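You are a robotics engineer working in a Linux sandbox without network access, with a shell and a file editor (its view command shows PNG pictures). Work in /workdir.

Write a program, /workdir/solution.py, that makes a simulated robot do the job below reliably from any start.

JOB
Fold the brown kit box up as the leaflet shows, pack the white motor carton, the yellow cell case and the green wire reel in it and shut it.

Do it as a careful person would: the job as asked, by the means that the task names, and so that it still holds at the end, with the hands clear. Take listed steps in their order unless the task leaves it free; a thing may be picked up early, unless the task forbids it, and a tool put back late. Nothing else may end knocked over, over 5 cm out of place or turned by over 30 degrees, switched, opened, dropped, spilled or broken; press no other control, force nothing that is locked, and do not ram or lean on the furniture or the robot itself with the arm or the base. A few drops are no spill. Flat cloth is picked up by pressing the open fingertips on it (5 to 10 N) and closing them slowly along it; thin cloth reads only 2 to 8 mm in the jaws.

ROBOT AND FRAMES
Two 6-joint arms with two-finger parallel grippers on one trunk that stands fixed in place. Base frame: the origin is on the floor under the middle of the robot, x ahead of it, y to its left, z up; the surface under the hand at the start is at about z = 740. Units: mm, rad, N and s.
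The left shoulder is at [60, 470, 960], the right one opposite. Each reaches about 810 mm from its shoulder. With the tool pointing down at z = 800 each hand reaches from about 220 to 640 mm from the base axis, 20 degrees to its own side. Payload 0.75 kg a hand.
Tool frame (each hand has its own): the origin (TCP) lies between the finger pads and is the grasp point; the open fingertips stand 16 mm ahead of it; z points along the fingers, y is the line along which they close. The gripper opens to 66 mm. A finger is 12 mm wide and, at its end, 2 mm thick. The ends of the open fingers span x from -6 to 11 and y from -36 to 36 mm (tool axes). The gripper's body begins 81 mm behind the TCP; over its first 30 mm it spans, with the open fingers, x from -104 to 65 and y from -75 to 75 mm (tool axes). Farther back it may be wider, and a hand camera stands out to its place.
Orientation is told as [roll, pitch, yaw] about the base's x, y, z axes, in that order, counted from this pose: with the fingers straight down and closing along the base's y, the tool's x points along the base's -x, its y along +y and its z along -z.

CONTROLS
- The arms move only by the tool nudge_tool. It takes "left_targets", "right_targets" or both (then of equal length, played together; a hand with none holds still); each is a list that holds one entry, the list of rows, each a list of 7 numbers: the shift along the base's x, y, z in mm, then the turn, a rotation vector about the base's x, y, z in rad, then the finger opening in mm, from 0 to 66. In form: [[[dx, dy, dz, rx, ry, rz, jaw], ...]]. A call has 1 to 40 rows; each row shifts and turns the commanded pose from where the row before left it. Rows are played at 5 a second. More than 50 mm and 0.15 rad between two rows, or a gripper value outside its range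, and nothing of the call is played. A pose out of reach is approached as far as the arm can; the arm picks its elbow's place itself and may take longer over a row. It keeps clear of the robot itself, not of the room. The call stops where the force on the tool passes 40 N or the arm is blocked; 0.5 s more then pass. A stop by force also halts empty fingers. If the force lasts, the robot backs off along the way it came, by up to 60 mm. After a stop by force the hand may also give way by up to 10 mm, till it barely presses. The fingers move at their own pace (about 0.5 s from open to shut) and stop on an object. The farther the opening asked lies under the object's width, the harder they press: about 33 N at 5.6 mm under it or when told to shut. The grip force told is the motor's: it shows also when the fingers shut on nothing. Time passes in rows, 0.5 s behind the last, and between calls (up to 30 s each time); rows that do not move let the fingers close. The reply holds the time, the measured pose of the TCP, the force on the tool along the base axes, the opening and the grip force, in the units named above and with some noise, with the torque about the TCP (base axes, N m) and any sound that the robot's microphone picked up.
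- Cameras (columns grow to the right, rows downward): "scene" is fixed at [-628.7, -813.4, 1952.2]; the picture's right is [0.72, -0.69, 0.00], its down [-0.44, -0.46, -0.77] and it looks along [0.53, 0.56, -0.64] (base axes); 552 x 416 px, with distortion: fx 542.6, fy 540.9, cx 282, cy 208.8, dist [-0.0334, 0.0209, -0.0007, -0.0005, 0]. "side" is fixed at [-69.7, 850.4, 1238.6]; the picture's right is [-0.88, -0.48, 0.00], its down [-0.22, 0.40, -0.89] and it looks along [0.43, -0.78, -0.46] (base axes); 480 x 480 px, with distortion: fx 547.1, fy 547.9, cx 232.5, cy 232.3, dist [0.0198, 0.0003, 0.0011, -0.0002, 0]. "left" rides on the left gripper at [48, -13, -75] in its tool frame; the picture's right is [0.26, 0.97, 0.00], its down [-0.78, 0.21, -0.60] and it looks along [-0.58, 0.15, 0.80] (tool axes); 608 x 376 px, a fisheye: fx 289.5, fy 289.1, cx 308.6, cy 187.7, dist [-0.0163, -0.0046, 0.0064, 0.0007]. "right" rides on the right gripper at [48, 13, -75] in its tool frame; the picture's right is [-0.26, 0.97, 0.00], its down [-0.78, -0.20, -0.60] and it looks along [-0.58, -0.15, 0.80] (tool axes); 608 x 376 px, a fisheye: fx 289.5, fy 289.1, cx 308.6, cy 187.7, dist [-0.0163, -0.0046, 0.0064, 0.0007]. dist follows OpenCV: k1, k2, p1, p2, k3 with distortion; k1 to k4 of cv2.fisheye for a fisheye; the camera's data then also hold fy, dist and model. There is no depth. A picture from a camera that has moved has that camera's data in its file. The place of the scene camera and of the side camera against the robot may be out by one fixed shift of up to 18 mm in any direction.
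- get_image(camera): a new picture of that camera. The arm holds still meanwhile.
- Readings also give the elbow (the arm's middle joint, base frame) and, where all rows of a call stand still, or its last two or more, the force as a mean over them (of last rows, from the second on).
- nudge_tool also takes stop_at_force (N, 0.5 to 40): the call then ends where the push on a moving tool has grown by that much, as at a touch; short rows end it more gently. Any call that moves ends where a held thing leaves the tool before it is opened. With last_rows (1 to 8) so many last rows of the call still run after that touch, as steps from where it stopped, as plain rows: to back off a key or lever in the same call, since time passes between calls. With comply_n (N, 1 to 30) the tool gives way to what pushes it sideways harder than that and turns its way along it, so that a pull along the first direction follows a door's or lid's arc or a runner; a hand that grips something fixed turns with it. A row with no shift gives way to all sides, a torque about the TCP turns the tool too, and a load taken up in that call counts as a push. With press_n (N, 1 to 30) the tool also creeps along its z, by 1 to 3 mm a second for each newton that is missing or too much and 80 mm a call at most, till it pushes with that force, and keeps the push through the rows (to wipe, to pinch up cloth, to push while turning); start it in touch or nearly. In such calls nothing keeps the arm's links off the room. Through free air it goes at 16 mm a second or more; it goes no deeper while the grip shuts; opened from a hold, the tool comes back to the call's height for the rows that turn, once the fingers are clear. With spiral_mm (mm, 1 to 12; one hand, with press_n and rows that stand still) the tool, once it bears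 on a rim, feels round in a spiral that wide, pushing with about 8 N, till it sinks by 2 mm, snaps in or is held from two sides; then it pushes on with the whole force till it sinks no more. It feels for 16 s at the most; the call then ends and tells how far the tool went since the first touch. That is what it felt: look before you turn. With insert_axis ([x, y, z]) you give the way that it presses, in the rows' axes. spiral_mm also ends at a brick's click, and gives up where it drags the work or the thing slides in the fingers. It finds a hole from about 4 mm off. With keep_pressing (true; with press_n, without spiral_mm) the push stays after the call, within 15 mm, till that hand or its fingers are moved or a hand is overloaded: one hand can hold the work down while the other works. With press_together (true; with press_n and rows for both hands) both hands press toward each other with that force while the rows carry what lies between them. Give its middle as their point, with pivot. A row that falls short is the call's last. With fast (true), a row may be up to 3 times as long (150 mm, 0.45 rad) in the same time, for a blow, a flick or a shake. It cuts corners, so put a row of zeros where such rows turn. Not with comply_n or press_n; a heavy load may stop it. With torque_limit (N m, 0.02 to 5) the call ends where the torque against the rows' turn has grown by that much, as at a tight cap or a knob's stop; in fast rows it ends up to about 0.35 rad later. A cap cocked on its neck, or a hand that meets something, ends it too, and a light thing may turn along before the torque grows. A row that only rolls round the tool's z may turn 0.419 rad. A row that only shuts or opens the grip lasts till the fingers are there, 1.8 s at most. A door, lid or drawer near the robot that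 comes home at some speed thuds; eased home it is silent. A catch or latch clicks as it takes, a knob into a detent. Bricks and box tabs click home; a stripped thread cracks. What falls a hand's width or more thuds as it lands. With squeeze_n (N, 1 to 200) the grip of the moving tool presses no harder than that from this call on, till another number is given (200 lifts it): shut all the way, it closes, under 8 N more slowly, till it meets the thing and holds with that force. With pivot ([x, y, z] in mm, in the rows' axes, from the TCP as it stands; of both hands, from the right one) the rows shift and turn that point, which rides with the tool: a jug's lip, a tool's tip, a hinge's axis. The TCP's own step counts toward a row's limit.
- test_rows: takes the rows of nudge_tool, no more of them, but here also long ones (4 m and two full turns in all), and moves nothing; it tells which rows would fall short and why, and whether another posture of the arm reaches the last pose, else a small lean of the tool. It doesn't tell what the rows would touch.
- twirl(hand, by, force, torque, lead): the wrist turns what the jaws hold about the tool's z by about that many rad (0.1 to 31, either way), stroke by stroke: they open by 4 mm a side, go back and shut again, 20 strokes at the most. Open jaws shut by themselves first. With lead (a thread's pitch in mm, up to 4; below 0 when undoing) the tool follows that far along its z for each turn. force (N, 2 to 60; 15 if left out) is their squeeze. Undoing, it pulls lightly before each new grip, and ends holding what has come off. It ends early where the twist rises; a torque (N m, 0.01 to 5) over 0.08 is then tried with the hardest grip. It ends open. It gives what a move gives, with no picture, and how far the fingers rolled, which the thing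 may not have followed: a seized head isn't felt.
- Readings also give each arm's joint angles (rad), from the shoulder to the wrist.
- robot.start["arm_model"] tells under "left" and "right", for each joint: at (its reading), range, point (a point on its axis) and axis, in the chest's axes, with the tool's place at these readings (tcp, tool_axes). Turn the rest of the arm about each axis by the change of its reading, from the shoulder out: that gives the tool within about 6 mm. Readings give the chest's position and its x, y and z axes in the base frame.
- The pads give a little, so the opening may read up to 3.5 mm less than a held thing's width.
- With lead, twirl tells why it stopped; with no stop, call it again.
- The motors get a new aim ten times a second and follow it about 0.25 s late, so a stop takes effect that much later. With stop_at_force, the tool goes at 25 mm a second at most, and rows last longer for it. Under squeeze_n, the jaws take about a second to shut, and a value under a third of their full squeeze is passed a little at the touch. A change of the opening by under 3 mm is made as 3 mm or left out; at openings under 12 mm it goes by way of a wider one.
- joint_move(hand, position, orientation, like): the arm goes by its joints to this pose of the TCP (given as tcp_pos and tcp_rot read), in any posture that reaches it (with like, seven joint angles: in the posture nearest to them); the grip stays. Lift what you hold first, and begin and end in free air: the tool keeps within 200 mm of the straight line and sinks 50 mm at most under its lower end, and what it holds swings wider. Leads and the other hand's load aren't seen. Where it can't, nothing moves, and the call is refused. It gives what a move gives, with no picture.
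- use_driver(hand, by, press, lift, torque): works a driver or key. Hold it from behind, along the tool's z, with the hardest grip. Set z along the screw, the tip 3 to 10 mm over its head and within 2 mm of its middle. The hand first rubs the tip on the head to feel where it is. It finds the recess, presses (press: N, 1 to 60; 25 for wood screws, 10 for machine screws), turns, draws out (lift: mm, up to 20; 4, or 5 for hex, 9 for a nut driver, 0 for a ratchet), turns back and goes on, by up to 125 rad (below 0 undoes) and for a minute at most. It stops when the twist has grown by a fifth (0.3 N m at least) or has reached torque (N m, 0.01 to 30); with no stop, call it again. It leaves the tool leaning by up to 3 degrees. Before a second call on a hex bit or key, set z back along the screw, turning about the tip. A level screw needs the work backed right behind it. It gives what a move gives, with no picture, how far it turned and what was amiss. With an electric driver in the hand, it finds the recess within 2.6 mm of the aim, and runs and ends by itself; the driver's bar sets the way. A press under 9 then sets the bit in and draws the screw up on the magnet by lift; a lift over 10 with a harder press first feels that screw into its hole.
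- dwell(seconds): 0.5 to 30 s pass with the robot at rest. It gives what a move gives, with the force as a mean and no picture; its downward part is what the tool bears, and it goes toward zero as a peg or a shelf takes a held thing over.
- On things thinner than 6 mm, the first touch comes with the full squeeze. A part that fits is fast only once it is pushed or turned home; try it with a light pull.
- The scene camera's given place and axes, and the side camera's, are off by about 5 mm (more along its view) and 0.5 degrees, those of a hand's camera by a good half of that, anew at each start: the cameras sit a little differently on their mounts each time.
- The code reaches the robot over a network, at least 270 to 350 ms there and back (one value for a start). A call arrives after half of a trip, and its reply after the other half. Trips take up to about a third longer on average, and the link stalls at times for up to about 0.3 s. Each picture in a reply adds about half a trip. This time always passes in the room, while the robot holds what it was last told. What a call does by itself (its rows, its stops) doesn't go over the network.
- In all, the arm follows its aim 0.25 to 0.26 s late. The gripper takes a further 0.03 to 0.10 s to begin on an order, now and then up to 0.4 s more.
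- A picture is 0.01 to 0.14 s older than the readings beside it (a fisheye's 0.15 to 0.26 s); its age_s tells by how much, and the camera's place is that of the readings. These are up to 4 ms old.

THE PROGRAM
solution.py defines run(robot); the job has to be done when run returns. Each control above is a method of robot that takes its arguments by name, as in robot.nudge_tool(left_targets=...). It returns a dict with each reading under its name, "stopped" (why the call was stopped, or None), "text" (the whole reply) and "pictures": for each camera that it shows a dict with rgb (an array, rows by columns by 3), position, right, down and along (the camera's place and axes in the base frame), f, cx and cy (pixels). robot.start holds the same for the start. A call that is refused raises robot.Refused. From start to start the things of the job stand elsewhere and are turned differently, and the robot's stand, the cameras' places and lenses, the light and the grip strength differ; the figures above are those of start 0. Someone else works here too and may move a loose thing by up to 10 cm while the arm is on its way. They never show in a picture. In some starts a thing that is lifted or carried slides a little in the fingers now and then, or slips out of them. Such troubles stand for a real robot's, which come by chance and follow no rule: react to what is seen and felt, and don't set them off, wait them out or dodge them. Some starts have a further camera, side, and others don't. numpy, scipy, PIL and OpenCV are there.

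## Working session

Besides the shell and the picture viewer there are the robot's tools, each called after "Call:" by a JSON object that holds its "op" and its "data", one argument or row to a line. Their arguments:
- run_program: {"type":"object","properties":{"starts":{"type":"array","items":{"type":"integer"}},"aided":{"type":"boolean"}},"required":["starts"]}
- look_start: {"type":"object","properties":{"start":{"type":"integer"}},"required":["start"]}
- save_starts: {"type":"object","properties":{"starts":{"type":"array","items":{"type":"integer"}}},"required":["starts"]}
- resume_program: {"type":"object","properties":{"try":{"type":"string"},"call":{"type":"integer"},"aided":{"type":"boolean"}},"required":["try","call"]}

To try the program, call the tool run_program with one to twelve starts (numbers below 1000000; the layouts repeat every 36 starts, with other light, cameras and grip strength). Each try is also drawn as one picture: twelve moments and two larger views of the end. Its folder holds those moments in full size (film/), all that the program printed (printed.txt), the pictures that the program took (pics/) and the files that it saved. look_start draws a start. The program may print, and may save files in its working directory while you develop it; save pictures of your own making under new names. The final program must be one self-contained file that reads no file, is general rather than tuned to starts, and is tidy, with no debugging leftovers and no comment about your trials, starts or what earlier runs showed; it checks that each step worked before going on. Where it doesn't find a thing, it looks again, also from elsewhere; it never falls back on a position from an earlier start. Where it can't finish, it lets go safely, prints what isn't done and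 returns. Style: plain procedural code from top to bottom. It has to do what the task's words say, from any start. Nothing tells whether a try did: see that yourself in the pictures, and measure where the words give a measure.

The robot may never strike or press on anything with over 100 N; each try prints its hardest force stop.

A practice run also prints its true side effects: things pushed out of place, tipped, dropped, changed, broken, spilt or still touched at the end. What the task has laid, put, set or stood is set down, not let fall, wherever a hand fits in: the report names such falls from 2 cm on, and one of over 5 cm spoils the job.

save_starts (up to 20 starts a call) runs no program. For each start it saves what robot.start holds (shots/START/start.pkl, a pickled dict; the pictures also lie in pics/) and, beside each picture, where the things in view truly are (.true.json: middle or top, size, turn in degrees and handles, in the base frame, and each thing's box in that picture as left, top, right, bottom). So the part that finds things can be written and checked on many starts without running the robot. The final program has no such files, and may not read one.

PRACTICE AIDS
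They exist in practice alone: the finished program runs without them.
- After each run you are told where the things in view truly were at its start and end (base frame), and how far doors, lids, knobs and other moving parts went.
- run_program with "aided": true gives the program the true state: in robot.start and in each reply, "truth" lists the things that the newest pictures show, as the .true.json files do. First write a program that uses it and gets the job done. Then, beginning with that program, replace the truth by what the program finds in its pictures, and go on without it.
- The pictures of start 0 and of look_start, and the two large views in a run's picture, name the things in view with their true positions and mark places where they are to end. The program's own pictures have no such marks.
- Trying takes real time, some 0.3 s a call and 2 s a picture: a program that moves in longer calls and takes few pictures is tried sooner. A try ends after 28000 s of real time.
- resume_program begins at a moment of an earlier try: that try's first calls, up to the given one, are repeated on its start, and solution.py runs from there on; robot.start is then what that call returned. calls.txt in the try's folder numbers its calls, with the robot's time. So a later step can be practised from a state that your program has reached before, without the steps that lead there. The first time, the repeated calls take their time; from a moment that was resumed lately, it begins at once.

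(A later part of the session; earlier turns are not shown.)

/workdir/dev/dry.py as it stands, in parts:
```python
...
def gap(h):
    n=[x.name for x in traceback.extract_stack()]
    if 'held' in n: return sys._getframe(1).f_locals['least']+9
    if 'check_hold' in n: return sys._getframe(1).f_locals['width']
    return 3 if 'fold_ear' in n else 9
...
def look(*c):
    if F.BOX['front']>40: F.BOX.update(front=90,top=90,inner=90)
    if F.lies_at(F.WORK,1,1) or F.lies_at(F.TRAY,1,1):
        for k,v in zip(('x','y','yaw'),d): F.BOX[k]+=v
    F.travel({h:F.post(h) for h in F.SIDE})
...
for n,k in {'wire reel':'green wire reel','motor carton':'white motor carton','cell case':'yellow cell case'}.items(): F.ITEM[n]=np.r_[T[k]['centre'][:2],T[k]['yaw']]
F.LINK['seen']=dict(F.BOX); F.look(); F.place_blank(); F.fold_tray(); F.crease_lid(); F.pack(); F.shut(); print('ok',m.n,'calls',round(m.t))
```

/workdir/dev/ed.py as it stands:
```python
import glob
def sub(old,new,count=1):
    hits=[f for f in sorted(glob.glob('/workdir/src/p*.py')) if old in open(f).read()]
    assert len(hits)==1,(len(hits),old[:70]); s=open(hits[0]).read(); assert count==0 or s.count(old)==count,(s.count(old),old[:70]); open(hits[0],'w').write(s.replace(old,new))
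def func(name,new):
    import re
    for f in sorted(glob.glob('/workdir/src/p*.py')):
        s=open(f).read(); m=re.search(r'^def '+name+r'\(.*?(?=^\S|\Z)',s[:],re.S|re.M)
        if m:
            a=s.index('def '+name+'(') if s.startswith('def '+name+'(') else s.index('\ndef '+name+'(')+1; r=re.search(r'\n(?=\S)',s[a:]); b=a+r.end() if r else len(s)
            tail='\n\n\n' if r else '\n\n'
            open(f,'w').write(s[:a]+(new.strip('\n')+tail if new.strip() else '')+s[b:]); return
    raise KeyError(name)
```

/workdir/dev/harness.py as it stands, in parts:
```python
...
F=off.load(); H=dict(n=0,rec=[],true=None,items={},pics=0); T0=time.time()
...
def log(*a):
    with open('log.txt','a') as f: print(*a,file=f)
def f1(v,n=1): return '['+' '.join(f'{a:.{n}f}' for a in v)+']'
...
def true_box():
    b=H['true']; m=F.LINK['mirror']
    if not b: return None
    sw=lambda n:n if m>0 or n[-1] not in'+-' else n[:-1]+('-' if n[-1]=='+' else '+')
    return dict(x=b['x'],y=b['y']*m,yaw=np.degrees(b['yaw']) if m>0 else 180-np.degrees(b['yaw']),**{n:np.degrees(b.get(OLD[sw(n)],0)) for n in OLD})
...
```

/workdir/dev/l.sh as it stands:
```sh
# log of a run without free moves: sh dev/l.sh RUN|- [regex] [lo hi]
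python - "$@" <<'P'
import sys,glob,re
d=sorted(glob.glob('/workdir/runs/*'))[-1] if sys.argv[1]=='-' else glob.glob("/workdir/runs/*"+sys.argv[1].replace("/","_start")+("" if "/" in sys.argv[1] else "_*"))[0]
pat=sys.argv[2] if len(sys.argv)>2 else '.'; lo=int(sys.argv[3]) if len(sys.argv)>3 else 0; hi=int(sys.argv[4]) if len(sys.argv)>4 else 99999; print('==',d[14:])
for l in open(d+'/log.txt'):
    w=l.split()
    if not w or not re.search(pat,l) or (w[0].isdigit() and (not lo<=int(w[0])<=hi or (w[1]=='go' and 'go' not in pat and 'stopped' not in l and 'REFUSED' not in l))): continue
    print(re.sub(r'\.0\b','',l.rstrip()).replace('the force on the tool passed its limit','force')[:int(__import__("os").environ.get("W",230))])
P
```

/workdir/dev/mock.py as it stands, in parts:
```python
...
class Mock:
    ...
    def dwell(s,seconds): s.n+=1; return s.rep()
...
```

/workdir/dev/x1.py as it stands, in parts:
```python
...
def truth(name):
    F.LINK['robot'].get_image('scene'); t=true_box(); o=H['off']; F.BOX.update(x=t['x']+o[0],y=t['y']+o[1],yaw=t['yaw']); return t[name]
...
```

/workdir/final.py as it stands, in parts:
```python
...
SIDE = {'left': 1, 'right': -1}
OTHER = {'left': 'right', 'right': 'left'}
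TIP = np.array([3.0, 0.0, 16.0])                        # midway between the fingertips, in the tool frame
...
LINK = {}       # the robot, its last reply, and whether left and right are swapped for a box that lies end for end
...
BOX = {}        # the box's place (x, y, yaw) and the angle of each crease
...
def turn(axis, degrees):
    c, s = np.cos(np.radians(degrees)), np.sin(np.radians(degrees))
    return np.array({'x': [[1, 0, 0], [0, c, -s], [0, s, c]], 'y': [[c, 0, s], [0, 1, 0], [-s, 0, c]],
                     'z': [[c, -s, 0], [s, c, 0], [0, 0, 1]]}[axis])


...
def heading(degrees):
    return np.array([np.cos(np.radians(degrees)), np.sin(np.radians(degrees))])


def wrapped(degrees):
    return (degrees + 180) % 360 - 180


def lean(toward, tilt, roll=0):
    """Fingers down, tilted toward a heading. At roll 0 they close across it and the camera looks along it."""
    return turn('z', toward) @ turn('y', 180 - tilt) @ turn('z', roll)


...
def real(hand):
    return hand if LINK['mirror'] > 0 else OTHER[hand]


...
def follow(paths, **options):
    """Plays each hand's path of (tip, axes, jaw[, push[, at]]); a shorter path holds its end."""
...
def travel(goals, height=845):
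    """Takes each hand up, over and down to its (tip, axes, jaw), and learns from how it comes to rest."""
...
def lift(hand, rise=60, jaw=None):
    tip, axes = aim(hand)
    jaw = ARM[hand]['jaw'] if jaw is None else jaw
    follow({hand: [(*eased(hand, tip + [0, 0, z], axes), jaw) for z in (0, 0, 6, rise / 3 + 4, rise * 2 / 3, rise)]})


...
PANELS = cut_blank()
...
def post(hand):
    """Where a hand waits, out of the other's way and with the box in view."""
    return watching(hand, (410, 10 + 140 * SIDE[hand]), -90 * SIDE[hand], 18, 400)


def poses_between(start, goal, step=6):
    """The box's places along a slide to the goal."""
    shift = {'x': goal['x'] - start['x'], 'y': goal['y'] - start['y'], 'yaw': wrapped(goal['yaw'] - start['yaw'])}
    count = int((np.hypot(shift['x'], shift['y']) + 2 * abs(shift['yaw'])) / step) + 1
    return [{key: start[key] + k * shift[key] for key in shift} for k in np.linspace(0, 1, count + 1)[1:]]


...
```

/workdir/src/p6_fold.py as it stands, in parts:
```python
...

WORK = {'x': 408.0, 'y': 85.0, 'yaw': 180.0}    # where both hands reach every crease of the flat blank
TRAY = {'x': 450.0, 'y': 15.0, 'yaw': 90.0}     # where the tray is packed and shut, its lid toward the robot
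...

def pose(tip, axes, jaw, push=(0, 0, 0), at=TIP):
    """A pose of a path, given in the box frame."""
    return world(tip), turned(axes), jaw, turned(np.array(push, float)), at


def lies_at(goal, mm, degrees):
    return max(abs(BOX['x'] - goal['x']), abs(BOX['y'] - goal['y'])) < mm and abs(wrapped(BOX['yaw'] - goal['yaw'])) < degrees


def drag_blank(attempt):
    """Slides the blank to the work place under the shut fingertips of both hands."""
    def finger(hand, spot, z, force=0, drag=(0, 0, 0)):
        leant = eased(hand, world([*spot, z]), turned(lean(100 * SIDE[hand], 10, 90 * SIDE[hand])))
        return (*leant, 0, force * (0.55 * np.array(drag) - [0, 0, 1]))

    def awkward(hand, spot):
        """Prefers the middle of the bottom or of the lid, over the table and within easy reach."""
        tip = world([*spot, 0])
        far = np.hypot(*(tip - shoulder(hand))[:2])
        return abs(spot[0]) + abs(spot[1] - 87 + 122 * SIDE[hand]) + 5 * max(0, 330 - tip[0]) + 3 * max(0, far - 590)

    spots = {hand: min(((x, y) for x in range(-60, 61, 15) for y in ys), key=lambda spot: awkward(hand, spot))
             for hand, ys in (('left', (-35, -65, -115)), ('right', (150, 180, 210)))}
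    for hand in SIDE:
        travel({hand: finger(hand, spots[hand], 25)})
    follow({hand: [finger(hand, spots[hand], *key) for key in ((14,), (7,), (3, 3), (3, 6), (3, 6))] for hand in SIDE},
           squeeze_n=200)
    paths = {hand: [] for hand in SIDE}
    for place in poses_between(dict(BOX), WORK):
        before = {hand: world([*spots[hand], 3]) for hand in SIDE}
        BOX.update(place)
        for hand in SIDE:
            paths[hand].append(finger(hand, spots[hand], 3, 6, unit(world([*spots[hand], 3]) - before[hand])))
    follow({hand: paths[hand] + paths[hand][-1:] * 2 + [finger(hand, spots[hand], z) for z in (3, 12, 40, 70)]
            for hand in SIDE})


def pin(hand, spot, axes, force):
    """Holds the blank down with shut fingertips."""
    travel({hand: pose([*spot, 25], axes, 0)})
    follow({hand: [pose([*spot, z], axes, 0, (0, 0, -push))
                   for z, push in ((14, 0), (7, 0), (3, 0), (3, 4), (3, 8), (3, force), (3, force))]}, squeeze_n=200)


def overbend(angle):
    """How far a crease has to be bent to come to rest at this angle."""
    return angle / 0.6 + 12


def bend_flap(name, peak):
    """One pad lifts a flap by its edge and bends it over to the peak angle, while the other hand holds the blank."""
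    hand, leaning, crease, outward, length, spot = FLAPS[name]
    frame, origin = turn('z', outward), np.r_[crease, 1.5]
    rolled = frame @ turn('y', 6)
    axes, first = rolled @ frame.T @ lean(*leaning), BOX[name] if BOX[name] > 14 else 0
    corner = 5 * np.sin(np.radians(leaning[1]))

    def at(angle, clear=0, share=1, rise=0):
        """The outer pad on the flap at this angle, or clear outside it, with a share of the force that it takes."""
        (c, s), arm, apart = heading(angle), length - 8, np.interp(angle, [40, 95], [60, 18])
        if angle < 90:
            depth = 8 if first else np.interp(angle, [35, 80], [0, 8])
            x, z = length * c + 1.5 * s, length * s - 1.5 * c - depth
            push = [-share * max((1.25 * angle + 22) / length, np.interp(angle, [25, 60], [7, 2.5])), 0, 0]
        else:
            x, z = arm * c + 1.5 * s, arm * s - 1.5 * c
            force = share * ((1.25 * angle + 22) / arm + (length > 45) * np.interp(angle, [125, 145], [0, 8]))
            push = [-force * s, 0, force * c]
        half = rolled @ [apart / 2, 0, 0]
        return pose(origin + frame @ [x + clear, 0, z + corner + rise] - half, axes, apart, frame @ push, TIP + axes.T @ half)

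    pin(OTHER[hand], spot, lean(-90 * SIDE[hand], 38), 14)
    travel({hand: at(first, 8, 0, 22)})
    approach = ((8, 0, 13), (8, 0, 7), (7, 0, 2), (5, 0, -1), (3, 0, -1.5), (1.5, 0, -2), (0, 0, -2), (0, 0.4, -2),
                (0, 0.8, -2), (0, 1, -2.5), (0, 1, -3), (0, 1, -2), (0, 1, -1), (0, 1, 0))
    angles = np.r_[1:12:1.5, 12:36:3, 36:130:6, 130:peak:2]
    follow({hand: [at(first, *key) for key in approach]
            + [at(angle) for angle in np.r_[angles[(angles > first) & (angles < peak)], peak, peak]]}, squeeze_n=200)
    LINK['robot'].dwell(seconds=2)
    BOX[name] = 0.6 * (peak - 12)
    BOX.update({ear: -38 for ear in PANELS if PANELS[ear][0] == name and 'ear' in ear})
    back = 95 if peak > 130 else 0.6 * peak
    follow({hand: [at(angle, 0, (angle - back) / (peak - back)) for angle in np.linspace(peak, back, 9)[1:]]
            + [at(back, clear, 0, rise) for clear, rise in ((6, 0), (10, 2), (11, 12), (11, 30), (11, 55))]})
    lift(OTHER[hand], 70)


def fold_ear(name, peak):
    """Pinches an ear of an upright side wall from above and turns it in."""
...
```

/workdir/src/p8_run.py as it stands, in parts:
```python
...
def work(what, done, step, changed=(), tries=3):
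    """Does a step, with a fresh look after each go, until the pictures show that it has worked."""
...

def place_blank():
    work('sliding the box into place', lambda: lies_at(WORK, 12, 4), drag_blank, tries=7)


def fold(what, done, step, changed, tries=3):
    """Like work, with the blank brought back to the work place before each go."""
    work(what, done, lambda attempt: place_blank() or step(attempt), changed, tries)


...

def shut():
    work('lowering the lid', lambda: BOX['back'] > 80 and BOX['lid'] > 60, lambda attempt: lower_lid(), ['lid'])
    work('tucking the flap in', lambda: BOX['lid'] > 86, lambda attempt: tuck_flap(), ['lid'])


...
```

```bash
cd /workdir/dev; cat > e.py <<'E'
from ed import *
s=open('/workdir/src/p6_fold.py').read()
a=s.index("WORK = {"); b=s.index("def pose(")
s=s[:a]+'''WORK = {'x': 408.0, 'y': 70.0, 'yaw': 180.0}        # where the tray is folded
LID_WORK = {'x': 408.0, 'y': 140.0, 'yaw': 180.0}   # where the lid is creased
TRAY = {'x': 450.0, 'y': 15.0, 'yaw': 90.0}         # where the tray is packed and shut, its lid toward the robot

# For each flap: the hand that bends it and the heading that it leans to, a point of its crease, its outward heading,
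# its length, and where the other hand holds the blank down.
FLAPS = {'side+': ('right', -90, (86.5, 16), 0, 49, (-56, -16)),
         'side-': ('left', 90, (-86.5, -16), 180, 49, (56, 16)),
         'wing+': ('left', 90, (82, 224), 0, 40.5, (-52, 252)),
         'wing-': ('right', -90, (-82, 252), 180, 40.5, (52, 224)),
         'flap': ('right', 180, (0, 313.5), 90, 40.2, (0, 162)),
         'inner': ('left', 180, (0, -147.4), -90, 45.6, None)}


'''+s[b:]
open('/workdir/src/p6_fold.py','w').write(s)
sub("def drag_blank(attempt):\n    \"\"\"Slides the blank to the work place under","def drag_blank(goal):\n    \"\"\"Slides the blank to the goal under")
sub("poses_between(dict(BOX), WORK):","poses_between(dict(BOX), goal):")
sub("for hand, ys in (('left', (-35, -65, -115)), ('right', (150, 180, 210)))}","for hand, ys in (('left', (-35, -65, -115) if BOX['side+'] < 40 else (-25,)), ('right', (150, 180, 210)))}")
func('overbend','''
def start_flaps(names, tilt, most):
    """Starts two opposite flat flaps: the hands push their edges together, pinch them and roll inward by most."""
    def at(name, roll, clear=0, rise=0, inward=0, down=0, jaw=16):
        """The inner fingertip 16 mm inside the crease and the outer one at the edge, the lower one on its ground."""
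        _, toward, crease, outward, length, _ = FLAPS[name]
        frame, apart = turn('z', outward), length + 16
        rolled = frame @ turn('y', -roll)
        half, axes = rolled @ [apart / 2, 0, 0], rolled @ frame.T @ lean(toward, tilt)
        z = max(3, -apart * heading(roll)[1]) + 5 * heading(tilt)[1] + rise
        return pose(np.r_[crease, z] + frame @ [clear - 16, 0, 0] + half, axes, min(length + jaw, 66),
                    frame @ [-inward, 0, -down], TIP + axes.T @ half * np.clip(-roll / 2 - 0.5, -1, 1))

    def both(keys, squeeze):
        follow({FLAPS[name][0]: [at(name, *key) for key in keys] for name in names}, squeeze_n=squeeze)

    for name in names:
        travel({FLAPS[name][0]: at(name, -6, 8, 22)})
    both([(-6, 8, rise) for rise in (14, 8, 3)] + [(-6, clear, -2, 0, 2) for clear in (5, 3, 1.5, 0)]
         + [(-6, 0, -2, inward, 2) for inward in (2, 4, 6, 8, 10, 10)], 200)
    both([(roll, 0, rise, 10, down) for roll, rise, down in ((-4.5, -2, 2), (-3, -1, 2), (-1.5, 0, 2), (0, 0, 3), (1, 0, 7))]
         + [(2, 0, 0, 10, 13, jaw) for jaw in (16, 4, 4, 4, 4)]
         + [(roll, 0, 0, np.interp(roll, [16, 35], [11, 4]), 13, 4) for roll in np.r_[3.5:most:1.5, most, most]], 13)
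    for name in names:
        hand, length = FLAPS[name][::4]
        BOX[name] = 0.6 * most * (gap(hand) > length + 7 or LINK['reply'][real(hand) + '_gripper_force'] > 5)
    both([(most * (1 + 2 * share) / 3, 0, 0, 6 * share, 13 * share, 4) for share in (0.8, 0.5, 0.2, 0)]
         + [(most / 3, clear, rise, 0, 0, 22) for clear, rise in ((0, 1), (0, 1), (3, 3), (8, 8), (10, 22), (10, 50))], 13)


def overbend(angle):
    """How far a crease has to be bent to come to rest at this angle."""
    return angle / 0.6 + 12
''')
func('bend_flap','''
def bend_flap(name, peak):
    """One pad bends a started flap over to the peak angle, while the other hand holds the blank."""
    hand, toward, crease, outward, length, spot = FLAPS[name]
    frame, origin, tilt = turn('z', outward), np.r_[crease, 1.5], 3 if name == 'flap' else 34
    rolled = frame @ turn('y', 6)
    axes, first = rolled @ frame.T @ lean(toward, tilt), BOX[name]

    def at(angle, clear=0, share=1, rise=0):
        """The outer pad on the flap at this angle, or clear outside it, with a share of the force that it takes."""
        (c, s), arm, apart = heading(angle), length - 8, np.interp(angle, [40, 95], [60, 18])
        if angle < 90:
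            x, z = length * c + 1.5 * s, max(length * s - 1.5 * c - 8, -1)
            push = [-share * np.interp(angle, [30, 70], [9, 3.5]), 0, 0]
        else:
            x, z = arm * c + 1.5 * s, arm * s - 1.5 * c
            force = share * ((1.25 * angle + 22) / arm + (length > 45) * np.interp(angle, [125, 145], [0, 8]))
            push = [-force * s, 0, force * c]
        half = rolled @ [apart / 2, 0, 0]
        return pose(origin + frame @ [x + clear, 0, z + 5 * heading(tilt)[1] + rise] - half, axes, apart, frame @ push,
                    TIP + axes.T @ half)

    pin(OTHER[hand], spot, lean(-90 * SIDE[hand], 38), 16)
    travel({hand: at(first, 10, 0, 25)})
    approach = ((10, 0, 14), (10, 0, 6), (9, 0, 1), (6, 0, 0), (3, 0, 0), (0, 0.1, 0), (0, 0.3, 0))
    angles = np.r_[12:36:3, 36:130:6, 130:peak:2, peak, peak]
    follow({hand: [at(first, *key) for key in approach]
            + [at(angle, 0, min(1, 0.3 + (angle - first) / 16)) for angle in angles[(angles > first) & (angles <= peak)]]},
           squeeze_n=200)
    LINK['robot'].dwell(seconds=2)
    BOX[name] = 0.6 * (peak - 12)
    BOX.update({ear: -38 for ear in PANELS if PANELS[ear][0] == name})
    back = 95 if peak > 130 else 0.6 * peak
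    follow({hand: [at(angle, 0, (angle - back) / (peak - back)) for angle in np.linspace(peak, back, 9)[1:]]
            + [at(back, clear, 0, rise) for clear, rise in ((6, 0), (10, 2), (11, 12), (11, 30), (11, 55))]})
    lift(OTHER[hand], 70)
''')
s=open('/workdir/src/p8_run.py').read()
a=s.index("def place_blank"); b=s.index("def shut()")
s=s[:a]+'''def fold(place, what, done, step, changed=(), tries=4):
    """Like work, with the box brought to the place before each go."""
    def go(attempt):
        work('sliding the box into place', lambda: lies_at(place, 14, 4), lambda _: drag_blank(place), tries=7)
        step(attempt)

    work(what, done, go, changed, tries)


def start_pair(place, names, tilt, most):
    fold(place, 'starting the {} and {} panels'.format(*names), lambda: min(BOX[name] for name in names) > 6,
         lambda _: start_flaps(names, tilt, most), tries=6)


def fold_flap(place, name, angle, least):
    fold(place, f'folding the {name} panel', lambda: BOX[name] > least,
         lambda _: bend_flap(name, overbend(angle + 3 * (BOX[name] > 0.8 * least))),
         [name] + [ear for ear in PANELS if PANELS[ear][0] == name])


def fold_tray():
    start_pair(WORK, ('flap', 'inner'), 3, 36)
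    start_pair(WORK, ('side+', 'side-'), 20, 22)
    for name in ('side+', 'side-'):
        fold_flap(WORK, name, 89, 84)
    for name in ('front ear+', 'front ear-', 'back ear+', 'back ear-'):
        fold(WORK, f'folding the {name} panel', lambda: BOX[name] > 78, lambda attempt: fold_ear(name, 155 + 4 * attempt), [name])
    fold(WORK, 'rolling the front wall', lambda: BOX['front'] > 80 and BOX['top'] + BOX['inner'] > 165, roll_front, ['front'])


def crease_lid():
    start_pair(LID_WORK, ('wing+', 'wing-'), 20, 22)
    for name in ('wing+', 'wing-'):
        fold_flap(LID_WORK, name, 53, 44)
    fold_flap(LID_WORK, 'flap', 91, 84)
    fold(LID_WORK, 'raising the lid', lambda: BOX['back'] > 28, raise_lid, ['back', 'lid'])
    work('turning the tray', lambda: lies_at(TRAY, 12, 5), turn_tray)


'''+s[b:]
open('/workdir/src/p8_run.py','w').write(s)
E
python e.py; sed -i "s/if F.lies_at(F.WORK,1,1) or F.lies_at(F.TRAY,1,1):/if any(F.lies_at(p,1,1) for p in (F.WORK,F.LID_WORK,F.TRAY)):/; s/F.look(); F.place_blank(); /F.look(); /; s/    if 'held' in n: .*/    if 'start_flaps' in n: return 66/" dry.py; cat mock.py | head -60; python dry.py; python dry.py 12 -12 3;  python dry.py -12 12 -3
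```

```text
import sys,runpy,os,json,glob,copy
sys.path.insert(0,'/workdir/dev')
from base import *
import cam,coll
class Mock:
    class Refused(Exception): pass
    def __init__(s,st,T):
        s.start=dict(st); s.start['truth']=s.T=T; s.P={h:pose(st,h) for h in SGN}; s.q={h:qof(st,h) for h in SGN}; s.n=0; s.t=0; s.j={h:66 for h in SGN}
    def rep(s):
        r={k:v for k,v in s.start.items() if k!='pictures'}; r['text']=''; r['t']=round(s.t,1); r['pictures']={}
        for h in SGN: r[h+'_tcp_pos']=list(s.P[h][0]); r[h+'_tcp_rot']=list(R2rpy(s.P[h][1])); r[h+'_joint angles']=list(np.insert(s.q[h],2,0)); r[h+'_finger_gap']=s.j[h]
        return r
    def nudge_tool(s,**kw):
        s.n+=1; H=[h for h in SGN if kw.get(h+'_targets')]; n=len(kw[H[0]+'_targets'][0]); assert 1<=n<=40; s.t+=n*.2; bad=set(); worst=(99,)
        for i in range(n):
            for h in H:
                r=kw[h+'_targets'][0][i]
                assert np.linalg.norm(r[:3])<=50 and np.linalg.norm(r[3:6])<=.15 and 0<=r[6]<=66,(s.n,r)
                p,R=s.P[h]; s.P[h]=(p+r[:3],Rot.from_rotvec(r[3:6]).as_matrix()@R); q=ik(h,*s.P[h],like=s.q[h]); s.j[h]=max(r[6],getattr(s,'fake',0))
                if q is None: bad.add(h+' reach'); continue
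                if (q<QLO+.02).any() or (q>QHI-.02).any(): bad.add(h+' limit%s'%np.where((q<QLO+.02)|(q>QHI-.02))[0])
                if np.abs(q-s.q[h]).max()>.4: bad.add(h+' fast')
                if abs(q[4])<.2: bad.add(h+' singular')
                s.q[h]=q
            C={h:coll.parts(h,*s.P[h],s.j[h]) for h in SGN}; g=coll.handgap(C['left'],C['right']); worst=min(worst,g)
            for h in H:
                for k,v in C[h].items():
                    if k[0]!='f' and v[:,2].min()<748: bad.add(f'{h} {k} low')
        if worst[0]<20: bad.add('hands %.0f %s %s'%worst)
        if bad: print('call',s.n,bad,*[s.q[h].round(1) for h in H])
        return s.rep()
    def dwell(s,seconds): s.n+=1; return s.rep()
    def get_image(s,camera): s.n+=1; return dict(pictures={camera:s.start['pictures'][camera]},truth=s.T,text='')
if __name__=='__main__':
    n=int(sys.argv[1]); os.makedirs('/tmp/mock',exist_ok=True); os.chdir('/tmp/mock'); open('log.txt','w')
    st=cam.start(n); T=list(cam.truth(n).values())
    if len(sys.argv)>2:
        rec=pickle.load(open(glob.glob(f'/workdir/runs/{sys.argv[2]}*/rec.pkl')[0],'rb')); x=[x for x in rec if x['n']==int(sys.argv[3])][-1]; st={**st,**x['r']}
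        for h in SGN: st[h+'_tcp_pos']=x['st'][h]['cmd'][0]; st[h+'_tcp_rot']=R2rpy(x['st'][h]['cmd'][1])
    m=Mock(st,T); runpy.run_path('/workdir/solution.py')['run'](m); print('ok',m.n,'calls',m.t)
both 840 {'hands 1 d405 wrist'} [ 0.7  0.8  1.5  0.1  0.4 -1. ] [ 0.9  1.1  0.9  0.5  1.2 -0.8]
both 840 {'hands 9 d405 rail'} [ 0.6  0.8  1.1  0.3  0.9 -1.1] [ 1.   0.8  1.2  0.4  0.9 -0.7]
pin 823 {'left eye low'} [ 0.6  0.9  1.5  0.9  0.7 -1.7]
pin 823 {'right eye low'} [ 0.9  0.9  1.4  0.9  0.5 -1.4]
fold_ear 909 {'right reach'} [ 0.7  0.9  0.7  0.   1.4 -1. ]
fold_ear 910 {'right limit[1]'} [ 0.8  1.2  0.4  0.   1.4 -1. ]
fold_ear 913 {'right limit[1]'} [0.9 1.  0.8 0.  1.  2. ]
pin 823 {'right rail low'} [ 0.9  1.   1.2  0.6  0.6 -2.8]
roll_front 949 {'hands 19 eye f-'} [ 1.2  1.   0.8 -0.4  0.8 -0.9]
work 1228 {'hands 19 eye f-'} [ 0.3  0.   1.7  0.3  1.3 -1.3] [ 0.4  0.   1.6  0.3  1.3 -1.3]
both 840 {'hands 17 rail rail'} [ 1.1  0.9  1.1  0.1  0.7 -0.6] [ 0.6  1.   1.   0.4  1.1 -1.2]
both 840 {'left limit[1]', 'hands 1 d405 body'} [ 0.9  1.3  0.6  0.5  1.3 -0.7] [ 0.7  0.8  1.6  0.2  0.4 -1.1]
both 840 {'hands 3 wrist d405'} [ 1.1  0.9  1.   0.4  1.  -0.6] [ 0.6  0.7  1.3  0.3  0.8 -1.2]
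pin 823 {'right eye low'} [ 0.5  0.9  1.6  0.9  0.7 -1.8]
pin 823 {'left eye low'} [ 1.   1.   1.2  0.8  0.6 -1.2]
pin 823 {'left eye low'} [ 0.8  1.   1.3  0.9  0.6 -1.4]
raising the lid: the right hand cannot reach the place
raising the lid: the right hand cannot reach the place
raising the lid: the right hand cannot reach the place
raising the lid: the right hand cannot reach the place
both 840 {'hands 1 rail d405'} [ 0.7  0.9  1.4  0.   0.5 -0.9] [ 0.9  1.1  0.9  0.5  1.2 -0.9]
both 840 {'hands 9 rail rail'} [ 0.6  0.9  1.   0.2  0.9 -1. ] [ 1.   0.8  1.2  0.4  1.  -0.8]
pin 823 {'left eye low'} [ 0.6  0.9  1.4  0.9  0.7 -1.6]
pin 823 {'right eye low'} [ 0.9  0.9  1.4  0.9  0.6 -1.5]
fold_ear 909 {'right reach'} [ 0.7  0.9  0.7  0.   1.4 -1.1]
fold_ear 910 {'right reach', 'right limit[1]', 'right fast'} [ 0.7  1.3  0.3 -0.   1.4 -1.1]
fold_ear 913 {'right limit[1]'} [0.8 1.  0.8 0.  1.  1.9]
pin 823 {'right rail low'} [ 0.8  1.   1.2  0.7  0.7 -2.8]
roll_front 949 {'hands 19 eye f-'} [ 1.2  1.   1.  -0.4  0.7 -1. ]
work 1228 {'hands 20 eye f-'} [ 0.3  0.   1.7  0.3  1.3 -1.3] [ 0.4  0.   1.6  0.3  1.3 -1.3]
both 840 {'hands 17 rail rail'} [ 1.   1.   0.9  0.1  0.8 -0.5] [ 0.5  1.1  0.8  0.4  1.2 -1.2]
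starting the wing+ and wing- panels: the left hand cannot reach the place
both 840 {'hands 18 rail rail'} [ 1.1  1.   0.9  0.1  0.8 -0.5] [ 0.5  1.1  0.8  0.4  1.2 -1.2]
starting the wing+ and wing- panels: the left hand cannot reach the place
both 840 {'hands 18 rail rail'} [ 1.1  1.   0.9  0.1  0.8 -0.5] [ 0.5  1.1  0.8  0.4  1.2 -1.2]
starting the wing+ and wing- panels: the left hand cannot reach the place
both 840 {'hands 18 rail rail'} [ 1.1  1.   0.9  0.1  0.8 -0.5] [ 0.5  1.1  0.8  0.4  1.2 -1.2]
starting the wing+ and wing- panels: the left hand cannot reach the place
both 840 {'hands 18 rail rail'} [ 1.1  1.   0.9  0.1  0.8 -0.5] [ 0.5  1.1  0.8  0.4  1.2 -1.2]
starting the wing+ and wing- panels: the left hand cannot reach the place
both 840 {'hands 18 rail rail'} [ 1.1  1.   0.9  0.1  0.8 -0.5] [ 0.5  1.1  0.8  0.4  1.2 -1.2]
starting the wing+ and wing- panels: the left hand cannot reach the place
both 840 {'hands 1 d405 wrist'} [ 0.7  0.8  1.5  0.2  0.4 -1.2] [ 0.9  1.1  0.9  0.5  1.1 -0.7]
both 840 {'hands 8 d405 rail'} [ 0.6  0.8  1.2  0.3  0.9 -1.2] [ 1.1  0.8  1.2  0.4  0.9 -0.6]
pin 823 {'left eye low'} [ 0.5  0.9  1.5  0.9  0.7 -1.8]
pin 823 {'right eye low'} [ 1.   0.9  1.4  0.9  0.5 -1.3]
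fold_ear 909 {'right reach'} [ 0.7  0.9  0.7  0.   1.4 -0.9]
fold_ear 910 {'right limit[1]', 'right reach'} [ 0.8  1.2  0.5  0.   1.5 -0.9]
fold_ear 913 {'right limit[1]'} [ 0.9  1.   0.8 -0.   1.   2.1]
pin 823 {'right rail low'} [ 0.9  1.   1.2  0.6  0.5 -2.6]
roll_front 949 {'hands 20 eye f-'} [ 1.3  1.1  0.6 -0.4  0.9 -0.9]
roll_front 950 {'right limit[1]'} [ 1.3  1.2  0.6 -0.4  0.9 -0.8]
work 1228 {'hands 16 eye f-'} [ 0.3  0.   1.7  0.3  1.3 -1.3] [ 0.4  0.   1.7  0.3  1.3 -1.3]
both 840 {'hands 18 rail rail'} [ 1.1  0.8  1.3  0.1  0.6 -0.6] [ 0.6  0.9  1.2  0.4  1.  -1.1]
both 840 {'hands 0 d405 body'} [ 0.9  1.1  0.9  0.5  1.2 -0.8] [ 0.8  0.7  1.7  0.   0.3 -0.9]
both 840 {'hands 3 wrist d405'} [ 1.1  0.8  1.2  0.4  1.  -0.7] [ 0.6  0.7  1.4  0.3  0.8 -1.1]
pin 823 {'right eye low'} [ 0.6  0.8  1.7  1.   0.6 -1.8]
pin 823 {'left eye low'} [ 1.   0.9  1.4  0.9  0.5 -1.4]
pin 823 {'left eye low'} [ 0.8  0.9  1.4  0.9  0.6 -1.6]
raising the lid: the right hand cannot reach the place
raising the lid: the right hand cannot reach the place
raising the lid: the right hand cannot reach the place
raising the lid: the right hand cannot reach the placeTraceback (most recent call last):
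  File "/workdir/dev/dry.py", line 24, in <module>
    F.LINK['seen']=dict(F.BOX); F.look(); F.fold_tray(); F.crease_lid(); F.pack(); F.shut(); print('ok',m.n,'calls',round(m.t))
                                                         ~~~~~~~~~~~~^^
  File "/workdir/final.py", line 1268, in crease_lid
    fold(LID_WORK, 'raising the lid', lambda: BOX['back'] > 28, raise_lid, ['back', 'lid'])
    ~~~~^^^^^^^^^^^^^^^^^^^^^^^^^^^^^^^^^^^^^^^^^^^^^^^^^^^^^^^^^^^^^^^^^^^^^^^^^^^^^^^^^^^
  File "/workdir/final.py", line 1239, in fold
    work(what, done, go, changed, tries)
    ~~~~^^^^^^^^^^^^^^^^^^^^^^^^^^^^^^^^
  File "/workdir/final.py", line 1230, in work
    raise Trouble(f'{what} did not work')
final.Trouble: raising the lid did not work
Traceback (most recent call last):
  File "/workdir/dev/dry.py", line 24, in <module>
    F.LINK['seen']=dict(F.BOX); F.look(); F.fold_tray(); F.crease_lid(); F.pack(); F.shut(); print('ok',m.n,'calls',round(m.t))
                                                         ~~~~~~~~~~~~^^
  File "/workdir/final.py", line 1264, in crease_lid
    start_pair(LID_WORK, ('wing+', 'wing-'), 20, 22)
    ~~~~~~~~~~^^^^^^^^^^^^^^^^^^^^^^^^^^^^^^^^^^^^^^
  File "/workdir/final.py", line 1243, in start_pair
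    fold(place, 'starting the {} and {} panels'.format(*names), lambda: min(BOX[name] for name in names) > 6,
    ~~~~^^^^^^^^^^^^^^^^^^^^^^^^^^^^^^^^^^^^^^^^^^^^^^^^^^^^^^^^^^^^^^^^^^^^^^^^^^^^^^^^^^^^^^^^^^^^^^^^^^^^^
  File "/workdir/final.py", line 1239, in fold
    work(what, done, go, changed, tries)
    ~~~~^^^^^^^^^^^^^^^^^^^^^^^^^^^^^^^^
  File "/workdir/final.py", line 1230, in work
    raise Trouble(f'{what} did not work')
final.Trouble: starting the wing+ and wing- panels did not work
Traceback (most recent call last):
  File "/workdir/dev/dry.py", line 24, in <module>
    F.LINK['seen']=dict(F.BOX); F.look(); F.fold_tray(); F.crease_lid(); F.pack(); F.shut(); print('ok',m.n,'calls',round(m.t))
                                                         ~~~~~~~~~~~~^^
  File "/workdir/final.py", line 1268, in crease_lid
    fold(LID_WORK, 'raising the lid', lambda: BOX['back'] > 28, raise_lid, ['back', 'lid'])
    ~~~~^^^^^^^^^^^^^^^^^^^^^^^^^^^^^^^^^^^^^^^^^^^^^^^^^^^^^^^^^^^^^^^^^^^^^^^^^^^^^^^^^^^
  File "/workdir/final.py", line 1239, in fold
    work(what, done, go, changed, tries)
    ~~~~^^^^^^^^^^^^^^^^^^^^^^^^^^^^^^^^
  File "/workdir/final.py", line 1230, in work
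    raise Trouble(f'{what} did not work')
final.Trouble: raising the lid did not work
```

```bash
cd /workdir/dev; cat > e.py <<'E'
from ed import *
func('start_flaps','''
def start_flap(name):
    """Breaks the crease of a flat flap: one pad pushes on its edge, then the hand pinches it and rolls inward."""
    hand, toward, crease, outward, length, _ = FLAPS[name]
    frame, apart = turn('z', outward), length + 16
    tilt, most = (3, 36) if toward == 180 else (TUNE['tilt'], TUNE['most'])
    N, S, R = TUNE['N'], TUNE['S'], TUNE['R']

    def at(roll, clear=0, rise=0, inward=0, down=0, jaw=16):
        """The inner fingertip 16 mm inside the crease and the outer one at the edge, the lower one on its ground."""
        rolled = frame @ turn('y', -roll)
        half, axes = rolled @ [apart / 2, 0, 0], rolled @ frame.T @ lean(toward, tilt)
        z = max(3, -apart * heading(roll)[1]) + 5 * heading(tilt)[1] + rise
        return pose(np.r_[crease, z] + frame @ [clear - 16, 0, 0] + half, axes, min(length + jaw, 66),
                    frame @ [-inward, 0, -down], TIP + axes.T @ half * np.clip(-roll / 2 - 0.5, -1, 1))

    travel({hand: at(-6, 8, 22)})
    follow({hand: [at(-6, 8, rise) for rise in (14, 8, 3)] + [at(-6, clear, -2, 0, 2) for clear in (5, 3, 1.5, 0)]
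            + [at(-6, 0, -2, inward, 2) for inward in (2, 4, 6, 7, 7)]}, squeeze_n=200)
    landing = ((-4.5, -2, 2), (-3, -1, 2), (-1.5, 0, 2), (0, 0, 3), (1, 0, R / 2))
    follow({hand: [at(roll, 0, rise, 7, down) for roll, rise, down in landing]
            + [at(2, 0, 0, N, R, jaw) for jaw in (16, 4, 4, 4, 4)]
            + [at(roll, 0, 0, N, R, 4) for roll in np.r_[3.5:most:1.5, most, most]]}, squeeze_n=S)
    held = gap(hand) > length + 7 or LINK['reply'][real(hand) + '_gripper_force'] > 5
    follow({hand: [at(most * (1 + 2 * share) / 3, 0, 0, N * share, R * share, 4) for share in (0.8, 0.5, 0.2, 0)]
            + [at(most / 3, clear, rise, 0, 0, 22) for clear, rise in ((0, 1), (0, 1), (3, 3), (8, 8), (10, 22))]})
    BOX[name] = 0.6 * most * held
''')
sub("FLAPS = {'side+'","TUNE = dict(N=9, S=13, R=13, tilt=15, most=24)\nFLAPS = {'side+'")
sub("(0, -147.4), -90, 45.6, None)","(0, -147.4), -90, 45.6, (0, 0))")
E
python e.py; cat >> x1.py <<'E'
def starts(names,force=16,tries=3,**kw):
    F.TUNE.update(kw)
    for name in names:
        hand,spot=F.FLAPS[name][::5]; F.pin(F.OTHER[hand],spot,F.lean(-90*F.SIDE[hand],38),force)
        for i in range(tries):
            box=dict(F.BOX); n=len(H['rec']); F.start_flap(name); felt=F.BOX[name]; r=[x['r'] for x in H['rec'][n:] if x['kind']=='move'][-2]; a=truth(name)
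            log('TRIAL',name,kw,f"gap {r[hand+'_finger_gap']-F.FLAPS[name][4]:.1f} grip {r[hand+'_gripper_force']} felt {felt:.0f} rest {a:.1f}"+(f" top {true_box()['top']:.1f}" if name=='inner' else ''),f1(F.wrapped(np.array([F.BOX[k]-box[k] for k in('x','y','yaw')])),0))
            if a>5: break
        for h in F.SIDE: F.lift(h,70)
        F.travel({h:F.post(h) for h in F.SIDE})
E
cat > ../solution.py <<'E'
import sys; sys.path.insert(0,'/workdir/dev')
import harness, x1
from harness import F,log
def go():
    x1.starts(['side+','side-','inner'],tilt=20)
    F.drag_blank(F.LID_WORK); F.travel({h:F.post(h) for h in F.SIDE}); x1.truth('flap')
    x1.starts(['wing+','wing-','flap'],tilt=20)
def run(robot): harness.go(robot,'truth',('067',85),go)
E
```

```text
(no output)
```

Call:
{"op": "resume_program", "data": {
  "try": "067_start14",
  "call": 85,
  "aided": true
}}

```text
start 14: the program ran to its end; ended at 357 s after 40 calls; force stops 0; side effects: kit box lid is still touched; picture: runs/076_start14/film.png
truly, at the start (base frame, mm): brown kit box middle [398.0, -18.0, 741.0], turned 173.0 degrees; white motor carton middle [512.0, 276.0, 755.0], turned -154.0 degrees; brown kit box inside top [398.0, -20.0, 743.0], turned 173.0 degrees; yellow cell case middle [334.0, -409.0, 751.0], turned -22.0 degrees; green wire reel middle [361.0, 366.0, 754.0], turned 20.0 degrees; brown kit box back wall middle [385.0, -133.0, 741.0], turned to -0.0 degrees (shut 90.0, open 0.0); brown kit box right back ear middle [274.0, -120.0, 741.0], turned to 0.0 degrees (shut 90.0, open 0.0); brown kit box right front ear middle [301.0, 111.0, 741.0], turned to -0.0 degrees (shut 90.0, open 0.0); brown kit box inner wall middle [418.0, 153.0,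 741.0], turned to 0.0 degrees (shut 90.0, open 0.0); brown kit box wall top middle [415.0, 125.0, 741.0], turned to -0.0 degrees (shut 90.0, open 0.0); brown kit box front wall middle [411.0, 98.0, 741.0], turned to -0.0 degrees (shut 90.0, open 0.0); brown kit box lid middle [372.0, -244.0, 741.0], turned to 0.0 degrees (shut 90.0, open 0.0); brown kit box right lid wing middle [271.0, -235.0, 741.0], turned to 0.0 degrees (shut 90.0, open 0.0); brown kit box right side middle [288.0, -5.0, 741.0], turned to 0.0 degrees (shut 90.0, open 0.0); brown kit box left back ear middle [495.0, -146.0, 741.0], turned to 0.0 degrees (shut 90.0, open 0.0); brown kit box left lid wing middle [472.0, -259.0, 741.0], turned to 0.0 degrees (shut 90.0, open 0.0)
truly, at the end (base frame, mm): brown kit box middle [424.0, 142.0, 742.0], turned 179.0 degrees; white motor carton middle [519.0, 404.0, 755.0], turned -179.0 degrees; brown kit box inside top [424.0, 140.0, 743.0], turned 179.0 degrees; yellow cell case middle [310.0, -429.0, 751.0], turned -1.0 degrees; green wire reel middle [368.0, 402.0, 754.0], turned 35.0 degrees; brown kit box right lid wing middle [320.0, -88.0, 742.0], turned to 0.3 degrees (shut 90.0, open 0.0); brown kit box left lid wing middle [523.0, -90.0, 741.0], turned to 0.2 degrees (shut 90.0, open 0.0); brown kit box lid middle [422.0, -85.0, 741.0], turned to 0.1 degrees (shut 90.0, open 0.0); brown kit box lid flap middle [420.0, -192.0, 741.0], turned to 0.2 degrees (shut 90.0, open 0.0); brown kit box right back ear middle [313.0, 27.0, 747.0], turned to 0.0 degrees (shut 90.0, open 0.0); brown kit box back wall middle [423.0, 26.0, 741.0], turned to -0.1 degrees (shut 90.0, open 0.0); brown kit box left back ear middle [533.0, 25.0, 747.0], turned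 to 0.1 degrees (shut 90.0, open 0.0); brown kit box right side middle [314.0, 143.0, 747.0], turned to 13.4 degrees (shut 90.0, open 0.0); box leaflet middle [707.0, -140.0, 873.0], turned -93.0 degrees; brown kit box left side middle [535.0, 140.0, 747.0], turned to 13.5 degrees (shut 90.0, open 0.0); brown kit box right front ear middle [316.0, 261.0, 747.0], turned to 0.1 degrees (shut 90.0, open 0.0)
truly, parts that move: brown kit box back wall turns from 90 (shut) to 0 (open) degrees: -0 at the start, -0.1 to 0.2 on the way, -0.1 at the end; brown kit box right back ear turns from 90 (shut) to 0 (open) degrees: 0 at the start, 0 to 0 on the way, 0 at the end; brown kit box right front ear turns from 90 (shut) to 0 (open) degrees: -0 at the start, -0 to 0.1 on the way, 0.1 at the end; brown kit box inner wall turns from 90 (shut) to 0 (open) degrees: 0 at the start, 0 to 30.5 on the way, 11.9 at the end; brown kit box wall top turns from 90 (shut) to 0 (open) degrees: -0 at the start, -0 to 13.7 on the way, 1 at the end; brown kit box front wall turns from 90 (shut) to 0 (open) degrees: -0 at the start, -0.1 to -0 on the way, 0 at the end; brown kit box lid turns from 90 (shut) to 0 (open) degrees: 0 at the start, -0.1 to 0.1 on the way, 0.1 at the end; brown kit box right lid wing turns from 90 (shut) to 0 (open) degrees: 0 at the start, 0 to 0.3 on the way, 0.3 at the end
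trouble the left hand cannot reach the place
```

```bash
cd /workdir; W=500 sh dev/l.sh - 'TRIAL|TROUBLE|Error|wall'
```

```text
== 076_start14
TRIAL side+ {'tilt': 20} gap 12.2 grip 10.9 felt 14 rest 13.5 [2 1 0]
TRIAL side- {'tilt': 20} gap 9.5 grip 8.7 felt 14 rest 13.6 [-0 1 -0]
TRIAL inner {'tilt': 20} gap 9.9 grip 8.3 felt 22 rest 12 top 1.1 [0 -1 0]
TROUBLE the left hand cannot reach the place
wall 62 t 356.6
```

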